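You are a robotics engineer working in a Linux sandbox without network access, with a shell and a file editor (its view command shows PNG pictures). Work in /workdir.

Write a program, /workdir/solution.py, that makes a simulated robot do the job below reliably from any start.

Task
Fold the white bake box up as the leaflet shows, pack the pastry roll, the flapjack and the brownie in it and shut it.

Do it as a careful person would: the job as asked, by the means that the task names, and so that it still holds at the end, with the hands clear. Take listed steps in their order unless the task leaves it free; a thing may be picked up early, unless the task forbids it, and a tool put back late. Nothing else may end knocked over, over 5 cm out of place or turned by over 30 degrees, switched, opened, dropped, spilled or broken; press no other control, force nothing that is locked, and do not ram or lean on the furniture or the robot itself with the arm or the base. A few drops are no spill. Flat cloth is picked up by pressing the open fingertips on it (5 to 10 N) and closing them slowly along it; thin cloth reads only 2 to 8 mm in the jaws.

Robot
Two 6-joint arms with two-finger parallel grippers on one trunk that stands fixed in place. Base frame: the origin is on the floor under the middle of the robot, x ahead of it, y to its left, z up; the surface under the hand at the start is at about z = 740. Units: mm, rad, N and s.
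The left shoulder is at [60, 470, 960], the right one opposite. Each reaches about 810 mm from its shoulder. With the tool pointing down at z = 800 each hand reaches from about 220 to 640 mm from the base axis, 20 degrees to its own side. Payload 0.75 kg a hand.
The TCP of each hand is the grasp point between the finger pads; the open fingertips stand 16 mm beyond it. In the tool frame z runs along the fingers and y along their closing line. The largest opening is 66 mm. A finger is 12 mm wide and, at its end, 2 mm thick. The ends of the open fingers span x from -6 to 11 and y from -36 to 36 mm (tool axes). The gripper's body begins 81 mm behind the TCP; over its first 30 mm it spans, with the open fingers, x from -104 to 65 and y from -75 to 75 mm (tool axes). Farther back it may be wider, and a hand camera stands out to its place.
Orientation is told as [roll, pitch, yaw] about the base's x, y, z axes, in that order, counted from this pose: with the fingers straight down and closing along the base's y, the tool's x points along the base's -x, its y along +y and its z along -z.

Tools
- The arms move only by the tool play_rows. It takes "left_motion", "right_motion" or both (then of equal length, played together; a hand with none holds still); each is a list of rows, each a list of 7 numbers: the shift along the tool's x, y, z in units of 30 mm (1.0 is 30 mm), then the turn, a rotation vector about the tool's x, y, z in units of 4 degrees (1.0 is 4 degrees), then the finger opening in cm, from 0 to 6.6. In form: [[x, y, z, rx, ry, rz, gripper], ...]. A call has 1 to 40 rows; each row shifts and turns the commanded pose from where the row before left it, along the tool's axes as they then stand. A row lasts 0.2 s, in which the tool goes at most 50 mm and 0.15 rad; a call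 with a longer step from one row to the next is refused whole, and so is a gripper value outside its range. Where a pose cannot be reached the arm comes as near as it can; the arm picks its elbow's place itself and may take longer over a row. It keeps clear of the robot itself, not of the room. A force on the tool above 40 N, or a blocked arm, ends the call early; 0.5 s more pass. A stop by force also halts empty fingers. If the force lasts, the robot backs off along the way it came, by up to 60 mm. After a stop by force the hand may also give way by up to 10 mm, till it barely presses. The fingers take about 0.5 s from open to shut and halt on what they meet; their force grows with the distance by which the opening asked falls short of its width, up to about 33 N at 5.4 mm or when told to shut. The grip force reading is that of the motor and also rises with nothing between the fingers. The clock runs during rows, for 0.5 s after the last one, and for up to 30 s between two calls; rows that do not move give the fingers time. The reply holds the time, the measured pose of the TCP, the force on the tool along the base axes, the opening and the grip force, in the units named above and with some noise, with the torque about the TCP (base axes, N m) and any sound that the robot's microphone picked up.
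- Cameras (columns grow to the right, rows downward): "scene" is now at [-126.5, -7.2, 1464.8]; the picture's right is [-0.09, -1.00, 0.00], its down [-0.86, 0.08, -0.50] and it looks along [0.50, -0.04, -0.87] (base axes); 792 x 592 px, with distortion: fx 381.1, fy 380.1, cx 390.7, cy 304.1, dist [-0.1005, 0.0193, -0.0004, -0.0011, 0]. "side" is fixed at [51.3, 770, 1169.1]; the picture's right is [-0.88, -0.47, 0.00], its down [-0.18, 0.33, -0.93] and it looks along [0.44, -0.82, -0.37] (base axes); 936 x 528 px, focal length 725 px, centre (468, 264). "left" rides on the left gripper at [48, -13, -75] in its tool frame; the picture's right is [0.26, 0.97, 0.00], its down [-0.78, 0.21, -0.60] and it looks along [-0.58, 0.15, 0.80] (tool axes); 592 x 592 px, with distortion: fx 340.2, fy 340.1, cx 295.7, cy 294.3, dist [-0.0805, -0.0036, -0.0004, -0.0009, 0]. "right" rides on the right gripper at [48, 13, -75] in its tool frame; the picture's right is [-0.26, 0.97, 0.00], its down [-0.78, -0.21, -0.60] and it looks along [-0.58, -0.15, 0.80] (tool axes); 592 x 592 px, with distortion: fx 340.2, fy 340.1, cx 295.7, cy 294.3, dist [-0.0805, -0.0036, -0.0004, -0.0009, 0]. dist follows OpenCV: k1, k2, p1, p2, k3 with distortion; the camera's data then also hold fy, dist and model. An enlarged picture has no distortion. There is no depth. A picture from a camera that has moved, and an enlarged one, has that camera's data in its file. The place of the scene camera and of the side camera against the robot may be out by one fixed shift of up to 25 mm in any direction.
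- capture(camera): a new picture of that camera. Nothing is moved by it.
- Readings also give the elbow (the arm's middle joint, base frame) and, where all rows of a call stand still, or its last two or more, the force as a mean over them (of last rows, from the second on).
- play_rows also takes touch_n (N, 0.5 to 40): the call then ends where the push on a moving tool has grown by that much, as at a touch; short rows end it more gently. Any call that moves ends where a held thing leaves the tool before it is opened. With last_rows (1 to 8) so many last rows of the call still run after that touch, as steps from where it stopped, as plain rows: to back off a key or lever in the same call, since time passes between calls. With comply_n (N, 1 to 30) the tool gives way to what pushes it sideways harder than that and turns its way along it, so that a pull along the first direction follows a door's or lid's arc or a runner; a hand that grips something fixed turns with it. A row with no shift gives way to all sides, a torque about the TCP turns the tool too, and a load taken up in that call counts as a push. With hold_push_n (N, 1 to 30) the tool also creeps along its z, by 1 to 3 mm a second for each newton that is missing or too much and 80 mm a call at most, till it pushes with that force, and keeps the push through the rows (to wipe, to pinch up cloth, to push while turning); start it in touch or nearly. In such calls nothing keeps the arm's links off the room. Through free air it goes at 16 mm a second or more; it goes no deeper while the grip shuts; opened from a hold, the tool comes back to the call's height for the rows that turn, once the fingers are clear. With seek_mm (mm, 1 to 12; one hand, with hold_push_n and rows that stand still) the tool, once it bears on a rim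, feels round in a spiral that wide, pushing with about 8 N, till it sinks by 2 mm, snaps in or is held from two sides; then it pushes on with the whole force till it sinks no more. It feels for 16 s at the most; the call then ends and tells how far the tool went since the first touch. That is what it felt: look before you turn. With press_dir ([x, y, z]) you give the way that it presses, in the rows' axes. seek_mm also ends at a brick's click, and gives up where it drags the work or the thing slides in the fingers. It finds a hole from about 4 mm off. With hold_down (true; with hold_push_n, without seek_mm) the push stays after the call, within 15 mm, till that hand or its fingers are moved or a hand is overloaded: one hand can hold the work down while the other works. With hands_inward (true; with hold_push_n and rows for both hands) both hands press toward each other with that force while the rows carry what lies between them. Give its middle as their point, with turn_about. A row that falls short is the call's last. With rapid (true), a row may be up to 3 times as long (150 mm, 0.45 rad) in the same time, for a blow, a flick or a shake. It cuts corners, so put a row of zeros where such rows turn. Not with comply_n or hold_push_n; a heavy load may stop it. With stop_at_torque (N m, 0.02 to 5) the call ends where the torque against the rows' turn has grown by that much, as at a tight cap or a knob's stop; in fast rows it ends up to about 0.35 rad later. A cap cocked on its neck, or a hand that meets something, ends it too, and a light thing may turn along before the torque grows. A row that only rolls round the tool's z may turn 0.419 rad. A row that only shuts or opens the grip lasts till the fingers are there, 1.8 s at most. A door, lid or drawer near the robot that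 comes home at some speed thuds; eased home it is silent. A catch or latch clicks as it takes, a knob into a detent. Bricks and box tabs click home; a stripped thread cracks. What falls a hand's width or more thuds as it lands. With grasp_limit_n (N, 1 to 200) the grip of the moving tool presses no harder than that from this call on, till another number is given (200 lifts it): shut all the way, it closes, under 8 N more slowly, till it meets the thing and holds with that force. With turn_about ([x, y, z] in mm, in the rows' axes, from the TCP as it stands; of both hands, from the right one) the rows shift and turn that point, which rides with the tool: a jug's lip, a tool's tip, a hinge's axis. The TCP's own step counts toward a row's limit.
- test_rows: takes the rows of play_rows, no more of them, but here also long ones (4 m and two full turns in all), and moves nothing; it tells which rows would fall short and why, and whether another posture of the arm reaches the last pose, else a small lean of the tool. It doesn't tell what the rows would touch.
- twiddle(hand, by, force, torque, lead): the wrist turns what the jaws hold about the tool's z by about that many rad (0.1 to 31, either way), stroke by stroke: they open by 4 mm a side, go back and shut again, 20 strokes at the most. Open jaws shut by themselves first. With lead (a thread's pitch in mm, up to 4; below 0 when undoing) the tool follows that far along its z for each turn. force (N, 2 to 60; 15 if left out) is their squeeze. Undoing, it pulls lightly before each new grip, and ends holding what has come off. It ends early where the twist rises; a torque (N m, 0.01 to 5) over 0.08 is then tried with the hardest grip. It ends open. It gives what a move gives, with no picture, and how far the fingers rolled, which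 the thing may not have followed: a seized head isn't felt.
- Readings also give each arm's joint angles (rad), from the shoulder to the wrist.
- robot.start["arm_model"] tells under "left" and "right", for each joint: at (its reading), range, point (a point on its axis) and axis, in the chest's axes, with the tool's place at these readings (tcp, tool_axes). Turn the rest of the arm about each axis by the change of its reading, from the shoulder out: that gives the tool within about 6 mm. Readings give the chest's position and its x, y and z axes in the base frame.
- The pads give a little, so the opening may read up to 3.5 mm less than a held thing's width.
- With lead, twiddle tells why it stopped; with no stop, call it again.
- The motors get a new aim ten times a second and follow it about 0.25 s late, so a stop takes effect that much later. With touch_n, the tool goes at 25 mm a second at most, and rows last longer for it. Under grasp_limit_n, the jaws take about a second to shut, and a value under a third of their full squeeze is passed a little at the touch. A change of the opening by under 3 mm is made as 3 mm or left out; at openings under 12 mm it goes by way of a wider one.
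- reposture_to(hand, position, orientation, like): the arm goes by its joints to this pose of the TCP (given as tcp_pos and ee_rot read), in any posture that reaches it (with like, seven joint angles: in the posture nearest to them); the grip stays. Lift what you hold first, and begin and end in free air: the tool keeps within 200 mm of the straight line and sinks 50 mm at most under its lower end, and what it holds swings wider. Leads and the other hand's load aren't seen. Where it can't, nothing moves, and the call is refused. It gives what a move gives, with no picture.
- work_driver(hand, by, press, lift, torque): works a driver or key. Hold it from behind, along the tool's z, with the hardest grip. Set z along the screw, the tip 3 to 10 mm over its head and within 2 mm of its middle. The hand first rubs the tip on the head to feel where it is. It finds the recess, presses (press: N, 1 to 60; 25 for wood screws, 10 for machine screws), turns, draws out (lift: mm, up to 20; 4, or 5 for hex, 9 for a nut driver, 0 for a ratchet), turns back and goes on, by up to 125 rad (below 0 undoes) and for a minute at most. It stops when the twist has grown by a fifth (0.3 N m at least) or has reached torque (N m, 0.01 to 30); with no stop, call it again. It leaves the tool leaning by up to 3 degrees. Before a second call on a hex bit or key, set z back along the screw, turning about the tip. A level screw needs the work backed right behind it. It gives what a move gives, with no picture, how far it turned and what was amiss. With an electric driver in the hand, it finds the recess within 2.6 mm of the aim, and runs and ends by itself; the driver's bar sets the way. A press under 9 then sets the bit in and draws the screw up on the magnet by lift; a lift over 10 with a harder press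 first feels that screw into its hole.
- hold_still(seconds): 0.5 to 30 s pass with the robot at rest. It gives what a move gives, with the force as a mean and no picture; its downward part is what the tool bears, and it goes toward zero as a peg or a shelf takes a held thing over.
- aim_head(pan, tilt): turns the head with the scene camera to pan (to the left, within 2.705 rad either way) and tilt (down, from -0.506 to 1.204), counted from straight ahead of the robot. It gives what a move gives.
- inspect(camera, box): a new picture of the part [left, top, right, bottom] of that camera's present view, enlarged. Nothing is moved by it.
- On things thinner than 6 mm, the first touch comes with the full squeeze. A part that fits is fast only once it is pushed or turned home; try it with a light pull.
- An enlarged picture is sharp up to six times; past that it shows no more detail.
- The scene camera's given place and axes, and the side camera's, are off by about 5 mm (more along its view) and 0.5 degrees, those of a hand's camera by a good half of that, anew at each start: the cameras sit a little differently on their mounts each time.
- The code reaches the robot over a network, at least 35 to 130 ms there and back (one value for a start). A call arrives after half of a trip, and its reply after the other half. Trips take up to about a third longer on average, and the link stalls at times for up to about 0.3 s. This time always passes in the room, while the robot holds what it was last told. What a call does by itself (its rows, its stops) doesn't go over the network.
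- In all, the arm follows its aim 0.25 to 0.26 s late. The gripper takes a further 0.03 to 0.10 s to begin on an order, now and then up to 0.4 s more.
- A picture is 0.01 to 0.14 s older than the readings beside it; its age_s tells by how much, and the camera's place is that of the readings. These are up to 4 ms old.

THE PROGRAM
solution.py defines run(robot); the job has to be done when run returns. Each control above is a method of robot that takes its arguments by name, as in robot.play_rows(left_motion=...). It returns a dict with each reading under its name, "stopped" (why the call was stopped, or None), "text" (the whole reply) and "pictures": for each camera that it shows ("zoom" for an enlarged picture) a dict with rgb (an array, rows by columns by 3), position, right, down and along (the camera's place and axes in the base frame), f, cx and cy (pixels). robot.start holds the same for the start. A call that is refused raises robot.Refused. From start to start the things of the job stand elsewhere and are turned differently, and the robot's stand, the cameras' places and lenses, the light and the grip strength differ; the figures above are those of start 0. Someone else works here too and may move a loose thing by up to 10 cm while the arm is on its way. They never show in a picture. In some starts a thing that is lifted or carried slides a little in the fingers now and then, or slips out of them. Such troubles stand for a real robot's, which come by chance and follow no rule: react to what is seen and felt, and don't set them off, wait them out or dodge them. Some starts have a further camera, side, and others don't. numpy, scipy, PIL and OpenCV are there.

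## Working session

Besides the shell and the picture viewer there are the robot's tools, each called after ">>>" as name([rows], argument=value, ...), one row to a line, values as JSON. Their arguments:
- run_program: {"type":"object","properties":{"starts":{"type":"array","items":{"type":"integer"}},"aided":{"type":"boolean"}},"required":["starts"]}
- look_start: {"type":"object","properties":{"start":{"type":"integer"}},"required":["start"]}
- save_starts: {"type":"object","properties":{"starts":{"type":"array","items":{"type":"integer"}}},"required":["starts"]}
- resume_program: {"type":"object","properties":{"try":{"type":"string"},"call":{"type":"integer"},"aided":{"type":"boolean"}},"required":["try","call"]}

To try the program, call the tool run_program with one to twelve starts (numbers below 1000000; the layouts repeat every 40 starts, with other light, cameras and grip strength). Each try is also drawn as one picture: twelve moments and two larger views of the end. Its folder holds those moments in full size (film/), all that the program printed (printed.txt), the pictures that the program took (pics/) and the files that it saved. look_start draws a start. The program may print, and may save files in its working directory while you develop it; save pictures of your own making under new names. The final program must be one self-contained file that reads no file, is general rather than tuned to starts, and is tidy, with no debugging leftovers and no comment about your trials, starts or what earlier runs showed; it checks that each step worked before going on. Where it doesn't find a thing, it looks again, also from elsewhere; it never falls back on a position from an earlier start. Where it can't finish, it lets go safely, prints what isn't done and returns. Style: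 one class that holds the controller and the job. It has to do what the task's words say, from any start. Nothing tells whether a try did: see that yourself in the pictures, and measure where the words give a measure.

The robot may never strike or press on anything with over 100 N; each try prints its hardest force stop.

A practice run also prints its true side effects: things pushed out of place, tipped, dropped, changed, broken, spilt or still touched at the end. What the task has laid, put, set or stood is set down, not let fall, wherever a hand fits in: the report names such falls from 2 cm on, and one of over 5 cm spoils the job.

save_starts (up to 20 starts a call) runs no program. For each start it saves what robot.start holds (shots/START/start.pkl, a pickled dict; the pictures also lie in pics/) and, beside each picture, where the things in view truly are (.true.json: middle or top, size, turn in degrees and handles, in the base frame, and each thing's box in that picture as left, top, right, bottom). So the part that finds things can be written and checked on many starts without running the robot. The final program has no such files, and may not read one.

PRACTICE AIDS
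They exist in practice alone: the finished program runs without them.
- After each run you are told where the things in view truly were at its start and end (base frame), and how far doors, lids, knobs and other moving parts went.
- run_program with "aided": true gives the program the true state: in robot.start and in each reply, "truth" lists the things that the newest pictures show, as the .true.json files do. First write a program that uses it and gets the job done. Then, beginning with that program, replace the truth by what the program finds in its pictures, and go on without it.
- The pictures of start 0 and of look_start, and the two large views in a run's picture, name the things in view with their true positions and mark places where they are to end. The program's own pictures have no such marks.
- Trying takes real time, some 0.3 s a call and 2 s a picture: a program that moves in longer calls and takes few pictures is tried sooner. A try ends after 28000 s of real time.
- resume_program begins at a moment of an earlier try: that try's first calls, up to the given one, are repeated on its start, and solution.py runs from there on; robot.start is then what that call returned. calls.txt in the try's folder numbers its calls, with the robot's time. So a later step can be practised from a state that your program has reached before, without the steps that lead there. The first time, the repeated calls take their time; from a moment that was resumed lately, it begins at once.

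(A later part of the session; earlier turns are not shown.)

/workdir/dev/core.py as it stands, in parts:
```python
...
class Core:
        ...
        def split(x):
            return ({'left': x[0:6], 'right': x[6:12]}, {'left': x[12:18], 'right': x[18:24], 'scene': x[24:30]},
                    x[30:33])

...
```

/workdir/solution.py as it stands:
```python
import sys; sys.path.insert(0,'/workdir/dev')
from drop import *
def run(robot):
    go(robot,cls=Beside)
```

```bash
cd /workdir && for d in runs/097_start*; do s=${d##*start}; echo -n "$s: "; awk '/=== 18/{f=1} f&&/look/&&!g{g=1;print} f&&/press<tuck_flap/{n++} n>=2&&/tuck_flap|STOP/{print; m++; if(m>3) exit}' $d/log.txt | sed 's/ *~[a-z_<]*://; s/   */ /g; s/ box [-0-9,]* err [-0-9,.]*//; s/STOP stopped in \(row [0-9]*\).*/STOP \1/' | cut -c1-80 | tr '\n' ';'; grep "= end" $d/log.txt | tail -2 | head -1 | cut -c1-70; done; grep -h "left hand): the force on the tool passed" runs/08[5-9]*/printed.txt runs/09[0-6]*/printed.txt | cut -c1-70; ps aux | grep drymc | head -3
```

```text
12: [1047] look r .79/.78:;[1080] li57 | r -0,-53,60 lag 0,-4,-1 w62 g0;[1081] | l -0,60,136 lag 0,1,2 w34 g0;[1085] ba87 li61 fl95 | l 0,33,110 lag 1,2,-1 w35 g2;[1086] li78 fl98 | l 0,46,71 lag 2,-0,3 w33 g2;[1043] = end: box 353,-165,21 err 5,-0,-0.2 ba30 fl58 LBE89 LW91 RS90 
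14: [1012] li56 | r 0,-53,60 lag 1,-4,-0 w62 g0;[1013] | l 0,59,139 lag -3,1,0 w34 g0;[1017] fl101 | l 0,32,112 lag 0,2,-1 w35 g2;[1018] ba89 li74 fl105 | l -0,46,71 lag -1,-2,5 w34 g1;[987] = end: box 367,-134,20 err -5,-2,0.5 ba32 fl57 LW91 RBE90 RW90
17: [1117] look r .63/.63/.64/.64/.63:;[1150] li55 | r -0,-53,60 lag 2,-3,-0 w62 g0;[1151] | l -0,58,144 lag 2,1,0 w34 g0;[1155] ba87 li58 fl103 | l 0,32,112 lag -3,0,1 w34 g2;[1156] li78 | l -0,46,71 lag -2,-2,3 w32 g2;[1113] = end: box 368,-162,21 err -10,-4,-0.6 ba32 fl49 LBE89 LW89 RS8
20: [1051] li54 | r 0,-53,60 lag 1,-3,-2 w62 g0;[1052] | l 0,62,136 lag 0,1,1 w34 g0;[1056] ba83 li64 fl99 | l -0,34,107 lag 1,2,1 w35 g2;[1057] ba86 li77 fl103 | l -0,46,71 lag -1,-1,6 w32 g2;[1028] = end: box 359,-138,19 err -1,-2,-0.0 ba32 fl53 LBE89 LW90 RS89
22: [1290] look r .76/.75:;[1324] li59 | r 0,-53,60 lag 0,-5,-2 w62 g0;[1325] in91 | l -0,62,134 lag 2,2,1 w34 g0;[1329] li57 fl104 | l -0,34,108 lag 1,2,0 w34 g2;[1330] ba88 li76 | l 0,46,71 lag 1,0,4 w32 g1;[1286] = end: box 361,-164,21 err -1,1,0.3 ba30 fl57 LBE90 LW89 RS89 R
27: [991] look r .79/.80:;[1022] li56 | r 0,-53,60 lag 1,-3,0 w62 g0;[1023] li54 | l -0,58,140 lag -0,1,1 w34 g0;[1025] li56 fl106 | l -0,31,113 lag 1,1,-0 w34 g1;[1026] ba88 li78 | l 0,46,71 lag 1,1,-1 w34 g1;[987] = end: box 363,-164,22 err -6,-2,-0.4 ba30 fl58 LBE88 LW90 RS89 
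3: [1054] li55 | r -0,-53,60 lag 3,-4,-1 w62 g0;[1055] | l -0,60,136 lag 1,3,2 w34 g0;[1059] ba85 li63 fl99 | l 0,33,110 lag -2,1,0 w34 g2;[1060] li77 fl108 | l 0,46,71 lag -1,-3,6 w31 g1;[1029] = end: box 365,-132,20 err -6,-5,-0.7 ba29 fl57 LW91 RS89 RBE89
30: [1270] look r .76/.77: to84(90) in96(90);[1301] li59 | r -0,-53,60 lag -0,-5,-3 w62 g0;[1302] to82 | l -0,63,132 lag 0,1,2 w34 g0;[1306] ba89 fl103 | l 0,35,106 lag -0,1,0 w34 g1;[1307] li76 | l -0,46,71 lag 0,-1,2 w34 g1;[1266] = end: box 362,-168,21 err -6,3,0.5 ba31 fl57 LBE90 LW91 RS89 R
35: [1047] look r .73/.73:;[1081] li54 | r -0,-53,60 lag 1,-4,-1 w62 g0;[1082] | l 0,60,138 lag -0,1,1 w34 g0;[1086] STOP row 10;[1088] ba84 li65 | l 3,44,118 lag -0,0,-1 w30 g0;[1043] = end: box 357,-161,22 err -1,-4,-0.5 ba30 fl57 LBE89 LW91 RS89
38: [1112] look r .72/.72:;[1146] li59 | r -0,-53,60 lag -1,-5,-2 w62 g0;[1147] | l -0,62,133 lag 1,-0,-0 w34 g0;[1151] ba87 li62 fl95 | l -0,34,107 lag 1,1,-1 w34 g1;[1152] li79 | l 0,46,71 lag 1,-0,1 w32 g2;[1108] = end: box 359,-160,22 err -1,-3,-0.2 ba31 fl58 LBE90 LW91 RS89
5: [1042] look r .76/.75:;[1076] li53 | r 0,-53,60 lag 0,-4,-1 w62 g0;[1077] | l -0,61,136 lag -0,1,2 w34 g0;[1081] STOP row 11;[1083] ba84 li66 | l 2,41,116 lag -0,0,-1 w30 g0;[1038] = end: box 349,-163,21 err 7,-4,-0.2 ba32 fl57 LBE89 LW90 RS89 
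8: [1024] li54 | r -0,-53,60 lag 1,-3,-2 w62 g0;[1025] | l -0,62,134 lag 1,1,4 w34 g0;[1029] ba83 li64 fl101 | l 0,34,108 lag 0,1,0 w34 g2;[1030] ba86 li78 fl106 | l -0,46,71 lag 1,-1,3 w32 g2;[999] = end: box 357,-142,19 err 2,2,1.0 ba30 fl57 LW90 RS89 RBE89 RW9
[467] trying again, as stopped in row 1 (left hand): the force on the 
[457] trying again, as stopped in row 3 (left hand): the force on the 
[448] trying again, as stopped in row 3 (left hand): the force on the 
trying again, as stopped in row 11 (left hand): the force on the tool 
[973] trying again, as stopped in row 11 (left hand): the force on the
[426] trying again, as stopped in row 3 (left hand): the force on the 
[857] trying again, as stopped in row 9 (left hand): the force on the 
trying again, as stopped in row 9 (left hand): the force on the tool p
trying again, as stopped in row 10 (left hand): the force on the tool 
[466] trying again, as stopped in row 3 (left hand): the force on the 
agent    21219  0.0  0.0   4320  2632 ?        S    02:45   0:00 grep drymc
```

```bash
cd /workdir && awk '$1>=1076&&$1<=1083' runs/097_start5/trace.txt | cut -c1-260; echo; awk '$1>=1081&&$1<=1088' runs/097_start35/trace.txt | cut -c1-260; echo; grep -n "tuck_flap" runs/097_start14/log.txt | head -8 | cut -c1-140;  awk '$1>=1008&&$1<=1020' runs/097_start14/trace.txt | cut -c1-260
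```

```text
1076 play r 2 q [0.379, 0.542, 1.91, 0.961, 0.997, -0.681] sent-q [12, -40, 1, -5, -3, 8] F 10,1,-5 T [0.24, 0.27, 0.02]
1077 play l 24 q [1.095, 0.718, 1.092, 0.005, 0.983, 1.309] sent-q [4, -2, -19, -3, 4, 6] F -8,18,-1 T [-0.26, -0.07, -0.02]
1078 play l 2 q [1.096, 0.729, 1.076, 0.005, 0.988, 1.309] sent-q [3, -10, -7, -3, 0, 6] F -9,18,0 T [-0.27, -0.08, -0.02]
1079 play l 2 q [1.096, 0.723, 1.092, 0.003, 0.973, 1.311] sent-q [3, -52, -6, -1, 3, 3] F 11,-20,-2 T [0.25, 0.23, -0.01]
1080 play l 2 q [1.096, 0.723, 1.082, 0.003, 0.984, 1.312] sent-q [3, -52, -8, -1, 1, 3] F 1,-0,-7 T [-0.3, -0.07, -0.03]
1081 play l 11 q [1.098, 0.833, 0.943, -0.004, 1.019, 1.319] sent-q [8, 31, -59, 0, 5, 8] F 7,-10,5 T [0.19, 0.17, 0.0]
1082 repo l 0 q [1.098, 0.835, 0.944, -0.003, 1.02, 1.319] sent-q [9, 30, -60, -1, 4, 9] F -2,7,5 T [-0.21, -0.02, 0.03]
1083 repo r 0 q [0.359, 0.536, 1.912, 0.934, 0.993, -0.679] sent-q [32, -35, -1, 22, 0, 6] F 0,0,4 T [0.14, 0.14, 0.03]

1081 play r 2 q [0.368, 0.537, 1.924, 0.962, 0.954, -0.659] sent-q [12, -39, 0, 0, -7, 8] F 11,-1,-7 T [0.31, 0.3, 0.14]
1082 play l 24 q [1.082, 0.754, 1.023, 0.032, 0.992, 1.367] sent-q [5, -11, -9, -5, -4, 5] F -11,20,-2 T [-0.2, -0.05, 0.0]
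1083 play l 2 q [1.085, 0.755, 1.022, 0.027, 0.983, 1.371] sent-q [4, -12, 5, -4, -7, 1] F 0,-1,4 T [0.33, 0.2, -0.01]
1084 play l 2 q [1.086, 0.754, 1.03, 0.027, 0.975, 1.371] sent-q [3, -11, 0, -4, 1, 1] F 4,-6,5 T [0.36, 0.25, -0.01]
1085 play l 2 q [1.088, 0.754, 1.03, 0.018, 0.979, 1.377] sent-q [1, -12, 0, 5, 4, -5] F 2,-3,3 T [-0.16, 0.05, -0.05]
1086 play l 11 q [1.087, 0.849, 0.907, 0.016, 1.012, 1.379] sent-q [10, 46, -90, 1, 14, 7] F 9,-17,3 T [0.31, 0.18, -0.02]
1087 repo l 0 q [1.087, 0.852, 0.908, 0.015, 1.012, 1.38] sent-q [10, 44, -90, 2, 15, 6] F -0,2,6 T [-0.18, -0.02, 0.02]
1088 repo r 0 q [0.353, 0.528, 1.928, 0.949, 0.946, -0.65] sent-q [27, -31, -3, 14, 2, -1] F -1,-1,4 T [0.08, 0.09, -0.03]

752:[1011]     ~press<tuck_flap: box 370,-140,18 err -8,4,2.3 li48 | r -0,-56,62 lag 3,-4,1 w63 g1
753:[1012]     ~press<tuck_flap: box 370,-140,18 err -8,4,2.3 li56 | r 0,-53,60 lag 1,-4,-0 w62 g0
754:[1013]     ~tuck_flap<shut_lid: box 368,-138,18 err -6,2,2.2 | l 0,59,139 lag -3,1,0 w34 g0
755:[1017]     ~tuck_flap<shut_lid: box 368,-138,18 err -6,2,2.2 fl101 | l 0,32,112 lag 0,2,-1 w35 g2
756:[1018]     ~tuck_flap<shut_lid: box 368,-138,18 err -6,2,2.3 ba89 li74 fl105 | l -0,46,71 lag -1,-2,5 w34 g1
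757:[1019]     ~press<tuck_flap: box 368,-138,18 err -6,2,2.3 | r 0,-50,56 lag -2,-3,-5 w63 g1
758:[1020]     ~press<tuck_flap: box 368,-138,18 err -6,2,2.3 fl108 | r 0,-48,52 lag 1,-4,1 w62 g0
759:[1021]     ~tuck_flap<shut_lid: box 368,-136,18 err -6,0,2.1 li76 fl97 | l -0,79,108 lag -2,-3,5 w36 g0
1008 play r 7 q [0.501, 0.44, 1.831, 0.681, 0.904, -0.342] sent-q [3, -10, -7, -9, -2, 15] F -1,-1,3 T [0.07, 0.37, 0.15]
1009 play r 6 q [0.429, 0.474, 1.868, 0.691, 0.896, -0.434] sent-q [-5, -3, 4, -2, 0, 0] F 5,2,6 T [0.1, 0.39, 0.16]
1010 play r 2 q [0.363, 0.537, 1.874, 0.882, 0.97, -0.641] sent-q [-2, -2, 6, 7, 9, -3] F 3,0,5 T [-0.06, -0.24, -0.16]
1011 play r 2 q [0.326, 0.598, 1.867, 1.025, 1.058, -0.778] sent-q [4, -4, -14, 10, 10, -4] F -12,-7,6 T [-0.31, -0.32, -0.14]
1012 play r 2 q [0.374, 0.559, 1.875, 0.935, 0.977, -0.665] sent-q [13, -36, 7, -4, -5, 1] F 15,2,-4 T [0.21, 0.27, 0.03]
1013 play l 24 q [1.061, 0.734, 1.052, 0.096, 0.965, 1.36] sent-q [3, -3, -24, -1, 6, -4] F -10,20,-2 T [-0.26, -0.01, 0.01]
1014 play l 2 q [1.061, 0.738, 1.044, 0.096, 0.967, 1.356] sent-q [4, -4, -21, -5, 4, 0] F -9,15,-0 T [0.15, 0.17, 0.02]
1015 play l 2 q [1.061, 0.739, 1.041, 0.095, 0.968, 1.355] sent-q [3, -6, -18, -9, 3, 1] F -11,19,-0 T [-0.11, -0.03, 0.06]
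1016 play l 2 q [1.063, 0.743, 1.035, 0.085, 0.971, 1.358] sent-q [2, -10, -12, -2, 0, -2] F 0,1,2 T [0.19, 0.22, -0.02]
1017 play l 11 q [1.067, 0.886, 0.86, 0.079, 1.01, 1.366] sent-q [5, -3, -29, -1, 1, 1] F -14,27,-1 T [-0.2, -0.04, -0.01]
1018 play l 9 q [1.044, 0.719, 1.459, 0.469, 0.237, 0.977] sent-q [2, -47, 4, 9, -11, -6] F 10,-12,-1 T [0.25, 0.13, -0.17]
1019 play r 2 q [0.447, 0.529, 1.869, 0.778, 0.88, -0.495] sent-q [9, -39, -18, -1, -2, 5] F -2,-4,-7 T [0.03, 0.25, 0.07]
1020 play r 2 q [0.52, 0.496, 1.846, 0.586, 0.824, -0.285] sent-q [14, -28, -14, -5, -12, 12] F -3,-7,-1 T [0.22, 0.4, 0.18]
```

```bash
cd /workdir && cat /tmp/mc.txt | cut -c1-300; ls -la /tmp/mc.txt; cat > /tmp/t.py <<'E'
import glob,re,numpy as np
R=[]
for f in sorted(glob.glob('runs/0[789]*/log.txt')):
    run=f.split('/')[1]
    if int(run[:3])<78: continue
    L=open(f).read().split('\n'); st={}; k=0; rec=None
    for i,l in enumerate(L):
        for n,v in re.findall(r' (ba|li|fl)(-?\d+)',l.split('|')[0]): st[n]=int(v)
        if 'sweep_lid' in l: k=0; rec=None
        if '~press<tuck_flap' in l and k<2:
            k+=1
            if k==2: rec=dict(run=run,li=st['li'],ba=st['ba'],lag=[int(x) for x in re.search(r'lag (\S+)',l).group(1).split(',')],m=0,stop=0)
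        elif rec and 'STOP' in l: rec['stop']=1
        elif rec and '~tuck_flap' in l:
            rec['m']+=1
            if rec['m']==1: rec['z']=int(re.search(r'\| l (\S+)',l).group(1).split(',')[2]); rec['llag']=re.search(r'lag (\S+)',l).group(1)
            if rec['m']==2: rec.update(ba2=st['ba'],li2=st['li'],fl2=st['fl']); R.append(rec); rec=None
for r in sorted(R,key=lambda r:r['li']): print(r['run'][:3]+r['run'][9:],'li',r['li'],'ba',r['ba'],'lag',r['lag'],'ass',round(np.clip(56.5-1.2*r['lag'][2],52,63),1),'z',r['z'],r['llag'],'->',r['ba2'],r['li2'],r['fl2'],'STOP'*r['stop'])
E
python /tmp/t.py
```

```text
-rw-r--r-- 1 agent agent 0 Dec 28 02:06 /tmp/mc.txt
091112 li 50 ba 90 lag [2, -5, 0] ass 56.5 z 140 2,-0,3 -> 86 57 108 
08154 li 51 ba 90 lag [1, -4, -1] ass 57.7 z 142 -0,1,0 -> 85 66 56 STOP
09083 li 53 ba 90 lag [1, -4, 0] ass 56.5 z 139 -2,2,-0 -> 84 67 57 STOP
0975 li 53 ba 90 lag [0, -4, -1] ass 57.7 z 136 -0,1,2 -> 84 66 57 STOP
08051 li 54 ba 90 lag [1, -2, 1] ass 55.3 z 143 2,-0,2 -> 90 54 107 
090108 li 54 ba 90 lag [0, -2, -1] ass 57.7 z 138 -0,-0,2 -> 85 62 93 
09086 li 54 ba 90 lag [1, -4, -1] ass 57.7 z 137 1,2,3 -> 88 54 110 
09720 li 54 ba 90 lag [1, -3, -2] ass 58.9 z 136 0,1,1 -> 83 64 99 
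09735 li 54 ba 90 lag [1, -4, -1] ass 57.7 z 138 -0,1,1 -> 84 65 57 STOP
0978 li 54 ba 90 lag [1, -3, -2] ass 58.9 z 134 1,1,4 -> 83 64 101 
08263 li 55 ba 90 lag [1, -3, 2] ass 54.1 z 145 2,2,2 -> 90 55 105 
08268 li 55 ba 90 lag [2, -2, 1] ass 55.3 z 143 3,0,2 -> 90 55 98 
08544 li 55 ba 90 lag [2, -2, -1] ass 57.7 z 137 0,-0,2 -> 87 59 104 
08577 li 55 ba 90 lag [1, -4, -1] ass 57.7 z 136 -2,1,0 -> 83 64 92 
090103 li 55 ba 90 lag [2, -4, 0] ass 56.5 z 140 1,-2,3 -> 90 55 104 
09084 li 55 ba 90 lag [2, -3, 1] ass 55.3 z 141 3,1,2 -> 89 56 104 
09717 li 55 ba 90 lag [2, -3, 0] ass 56.5 z 144 2,1,0 -> 87 58 103 
0973 li 55 ba 90 lag [3, -4, -1] ass 57.7 z 136 1,3,2 -> 85 63 99 
08048 li 56 ba 90 lag [2, -4, 0] ass 56.5 z 139 -0,1,1 -> 89 56 99 
08050 li 56 ba 90 lag [3, -3, 0] ass 56.5 z 138 2,0,0 -> 87 60 93 
08150 li 56 ba 90 lag [2, -4, 0] ass 56.5 z 138 -2,2,2 -> 88 59 95 
08152 li 56 ba 90 lag [-1, -4, -2] ass 58.9 z 133 -0,-0,1 -> 88 62 88 
08158 li 56 ba 90 lag [-1, -3, -1] ass 57.7 z 137 -1,1,1 -> 88 60 100 
08243 li 56 ba 90 lag [1, -4, 0] ass 56.5 z 142 3,0,2 -> 86 62 93 
08260 li 56 ba 90 lag [-1, -4, -1] ass 57.7 z 137 0,2,0 -> 85 62 92 
08261 li 56 ba 90 lag [3, -3, -1] ass 57.7 z 137 -1,2,3 -> 90 56 109 
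08262 li 56 ba 90 lag [0, -3, -1] ass 57.7 z 141 -1,1,-0 -> 88 58 106 
08267 li 56 ba 90 lag [3, -2, 0] ass 56.5 z 139 1,0,2 -> 90 56 104 
08571 li 56 ba 90 lag [0, -4, -2] ass 58.9 z 134 1,3,2 -> 86 62 103 
08573 li 56 ba 90 lag [-1, -5, -1] ass 57.7 z 137 1,1,2 -> 88 59 96 
09081 li 56 ba 90 lag [0, -2, 0] ass 56.5 z 140 3,2,-1 -> 89 56 102 
09085 li 56 ba 90 lag [0, -4, -2] ass 58.9 z 135 1,1,2 -> 84 65 92 
091113 li 56 ba 90 lag [0, -3, -1] ass 57.7 z 136 -2,1,1 -> 84 66 57 STOP
091114 li 56 ba 90 lag [2, -4, 0] ass 56.5 z 140 -3,0,3 -> 90 56 106 
091115 li 56 ba 90 lag [2, -4, -1] ass 57.7 z 137 -0,0,-0 -> 86 62 96 
091116 li 56 ba 90 lag [1, -2, -2] ass 58.9 z 134 -2,-1,0 -> 89 56 109 
091119 li 56 ba 90 lag [1, -4, 0] ass 56.5 z 139 0,-0,2 -> 88 56 103 
091120 li 56 ba 90 lag [3, -5, 0] ass 56.5 z 140 2,1,3 -> 90 56 101 
09633 li 56 ba 90 lag [1, -2, -2] ass 58.9 z 134 3,1,-1 -> 84 64 93 
09714 li 56 ba 90 lag [1, -4, 0] ass 56.5 z 139 -3,1,0 -> 90 56 101 
09727 li 56 ba 90 lag [1, -3, 0] ass 56.5 z 140 -0,1,1 -> 90 56 106 
0975 li 56 ba 90 lag [0, -3, -1] ass 57.7 z 138 -0,-0,4 -> 89 56 96 
08040 li 57 ba 90 lag [1, -2, 0] ass 56.5 z 139 1,1,2 -> 90 55 108 
08041 li 57 ba 90 lag [2, -3, -1] ass 57.7 z 137 -1,-0,2 -> 90 57 101 
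08049 li 57 ba 90 lag [1, -4, 0] ass 56.5 z 138 -1,1,-1 -> 90 57 100 
08145 li 57 ba 90 lag [1, -4, -1] ass 57.7 z 139 -0,-2,0 -> 88 57 99 
08155 li 57 ba 90 lag [1, -3, -2] ass 58.9 z 135 2,-1,3 -> 88 60 102 
08259 li 57 ba 90 lag [1, -2, -1] ass 57.7 z 137 -2,1,-0 -> 90 57 104 
08574 li 57 ba 90 lag [2, -3, 0] ass 56.5 z 139 1,1,2 -> 90 57 103 
08579 li 57 ba 90 lag [2, -6, -2] ass 58.9 z 135 0,2,2 -> 84 66 87 
090109 li 57 ba 90 lag [0, -3, -1] ass 57.7 z 134 -2,-1,2 -> 90 57 109 
09083 li 57 ba 90 lag [0, -1, -1] ass 57.7 z 136 -1,1,2 -> 88 60 95 
091121 li 57 ba 90 lag [1, -3, -1] ass 57.7 z 135 -0,1,-1 -> 89 57 101 
09712 li 57 ba 90 lag [0, -4, -1] ass 57.7 z 136 0,1,2 -> 87 61 95 
08053 li 58 ba 90 lag [0, -3, -1] ass 57.7 z 136 1,1,0 -> 90 58 101 
08141 li 58 ba 90 lag [-1, -2, -2] ass 58.9 z 134 0,0,3 -> 90 58 100 
08146 li 58 ba 90 lag [-2, -5, -3] ass 60.1 z 131 2,-1,2 -> 89 60 102 
08149 li 58 ba 90 lag [1, -4, -2] ass 58.9 z 136 -1,1,3 -> 90 58 100 
08151 li 58 ba 90 lag [0, -2, -2] ass 58.9 z 133 -3,2,3 -> 85 64 104 
08154 li 58 ba 90 lag [-1, -4, -2] ass 58.9 z 139 2,2,1 -> 89 59 97 
08156 li 58 ba 90 lag [-1, -3, -2] ass 58.9 z 137 -2,1,-1 -> 87 60 100 
08157 li 58 ba 90 lag [1, -4, -1] ass 57.7 z 136 -0,1,2 -> 90 58 99 
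08264 li 58 ba 90 lag [1, -3, -2] ass 58.9 z 134 1,2,0 -> 90 58 100 
08266 li 58 ba 90 lag [0, -5, -2] ass 58.9 z 133 2,-0,4 -> 86 64 94 
08572 li 58 ba 90 lag [-1, -3, -2] ass 58.9 z 135 -2,1,2 -> 88 59 104 
08575 li 58 ba 90 lag [-1, -2, -2] ass 58.9 z 134 -1,0,1 -> 88 61 92 
09087 li 58 ba 90 lag [2, -3, 0] ass 56.5 z 140 -1,1,-1 -> 90 56 106 
091145 li 58 ba 90 lag [2, -4, -2] ass 58.9 z 135 -1,1,1 -> 90 58 99 
09627 li 58 ba 90 lag [1, -4, -2] ass 58.9 z 135 3,2,-1 -> 90 60 99 
0969 li 58 ba 90 lag [0, -3, -1] ass 57.7 z 136 -3,1,2 -> 90 58 107 
09735 li 58 ba 90 lag [-1, -2, -2] ass 58.9 z 135 -1,1,3 -> 90 58 100 
08046 li 59 ba 90 lag [1, -4, -2] ass 58.9 z 134 -4,0,-3 -> 90 59 100 
08052 li 59 ba 90 lag [0, -4, -2] ass 58.9 z 135 -0,1,4 -> 89 61 95 
08269 li 59 ba 90 lag [0, -4, -1] ass 57.7 z 136 -2,-1,0 -> 90 56 104 
08542 li 59 ba 90 lag [1, -3, -2] ass 58.9 z 138 -1,1,1 -> 87 62 100 
08570 li 59 ba 90 lag [2, -4, -2] ass 58.9 z 134 -1,2,4 -> 89 59 104 
08576 li 59 ba 90 lag [2, -5, -1] ass 57.7 z 136 3,0,-1 -> 90 57 108 
08578 li 59 ba 90 lag [2, -3, -2] ass 58.9 z 135 1,1,2 -> 90 59 100 
09080 li 59 ba 90 lag [2, -2, -2] ass 58.9 z 134 -0,1,-1 -> 90 58 104 
091113 li 59 ba 90 lag [1, -3, -4] ass 61.3 z 130 2,1,0 -> 88 63 91 
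091117 li 59 ba 90 lag [1, -3, -2] ass 58.9 z 133 0,-0,1 -> 88 61 98 
091118 li 59 ba 90 lag [0, -4, -2] ass 58.9 z 133 0,2,0 -> 89 59 99 
091122 li 59 ba 90 lag [-1, -4, -3] ass 60.1 z 134 -2,3,1 -> 88 62 102 
0960 li 59 ba 90 lag [1, -4, -2] ass 58.9 z 134 -2,0,3 -> 90 58 102 
0961 li 59 ba 90 lag [1, -4, -2] ass 58.9 z 134 2,2,-1 -> 89 59 102 
09619 li 59 ba 90 lag [2, -4, -2] ass 58.9 z 133 1,2,1 -> 88 60 104 
09722 li 59 ba 90 lag [0, -5, -2] ass 58.9 z 134 2,2,1 -> 90 57 104 
09730 li 59 ba 90 lag [0, -5, -3] ass 60.1 z 132 0,1,2 -> 89 59 103 
09738 li 59 ba 90 lag [-1, -5, -2] ass 58.9 z 133 1,-0,-0 -> 87 62 95 
08040 li 60 ba 90 lag [-1, -4, -3] ass 60.1 z 126 -2,0,1 -> 85 66 87 
08047 li 60 ba 90 lag [0, -5, -2] ass 58.9 z 135 -1,1,2 -> 89 62 98 
08040 li 61 ba 90 lag [-2, -5, -4] ass 61.3 z 125 1,1,0 -> 85 65 96 
09082 li 61 ba 90 lag [0, -4, -4] ass 61.3 z 132 1,-1,4 -> 86 65 93 
```

```bash
cd /workdir; ls; cat build.sh; cat go.sh; wc -l dev/final.py dev/final_093.py solution.py; grep -n "56.5" src/*.py
```

```text
build.sh
dev
geo.py
go.sh
gx.sh
lg
lk
pics
rect.py
rs
runs
shots
solution.py
src
src_080
src_093
src_096
start0
v
#!/bin/sh
cd /workdir; cat src/p1.py src/p2.py src/p3.py > dev/final.py; python -c "import sys; sys.path.insert(0,'dev'); import final" && wc -l dev/final.py
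#!/bin/sh
# go.sh [args of go]: dev solution
cd /workdir; ./build.sh >/dev/null || exit 1
python dev/dry.py || exit 1
printf "import sys; sys.path.insert(0,'/workdir/dev')\nfrom wrap import *\ndef run(robot):\n    go(robot$1)\n" > solution.py
  1897 dev/final.py
  1781 dev/final_093.py
     4 solution.py
  3682 total
src/p3.py:679:        lid = np.clip(56.5 - 1.2 * self.lag(RIGHT)[2], 52, 63)
```

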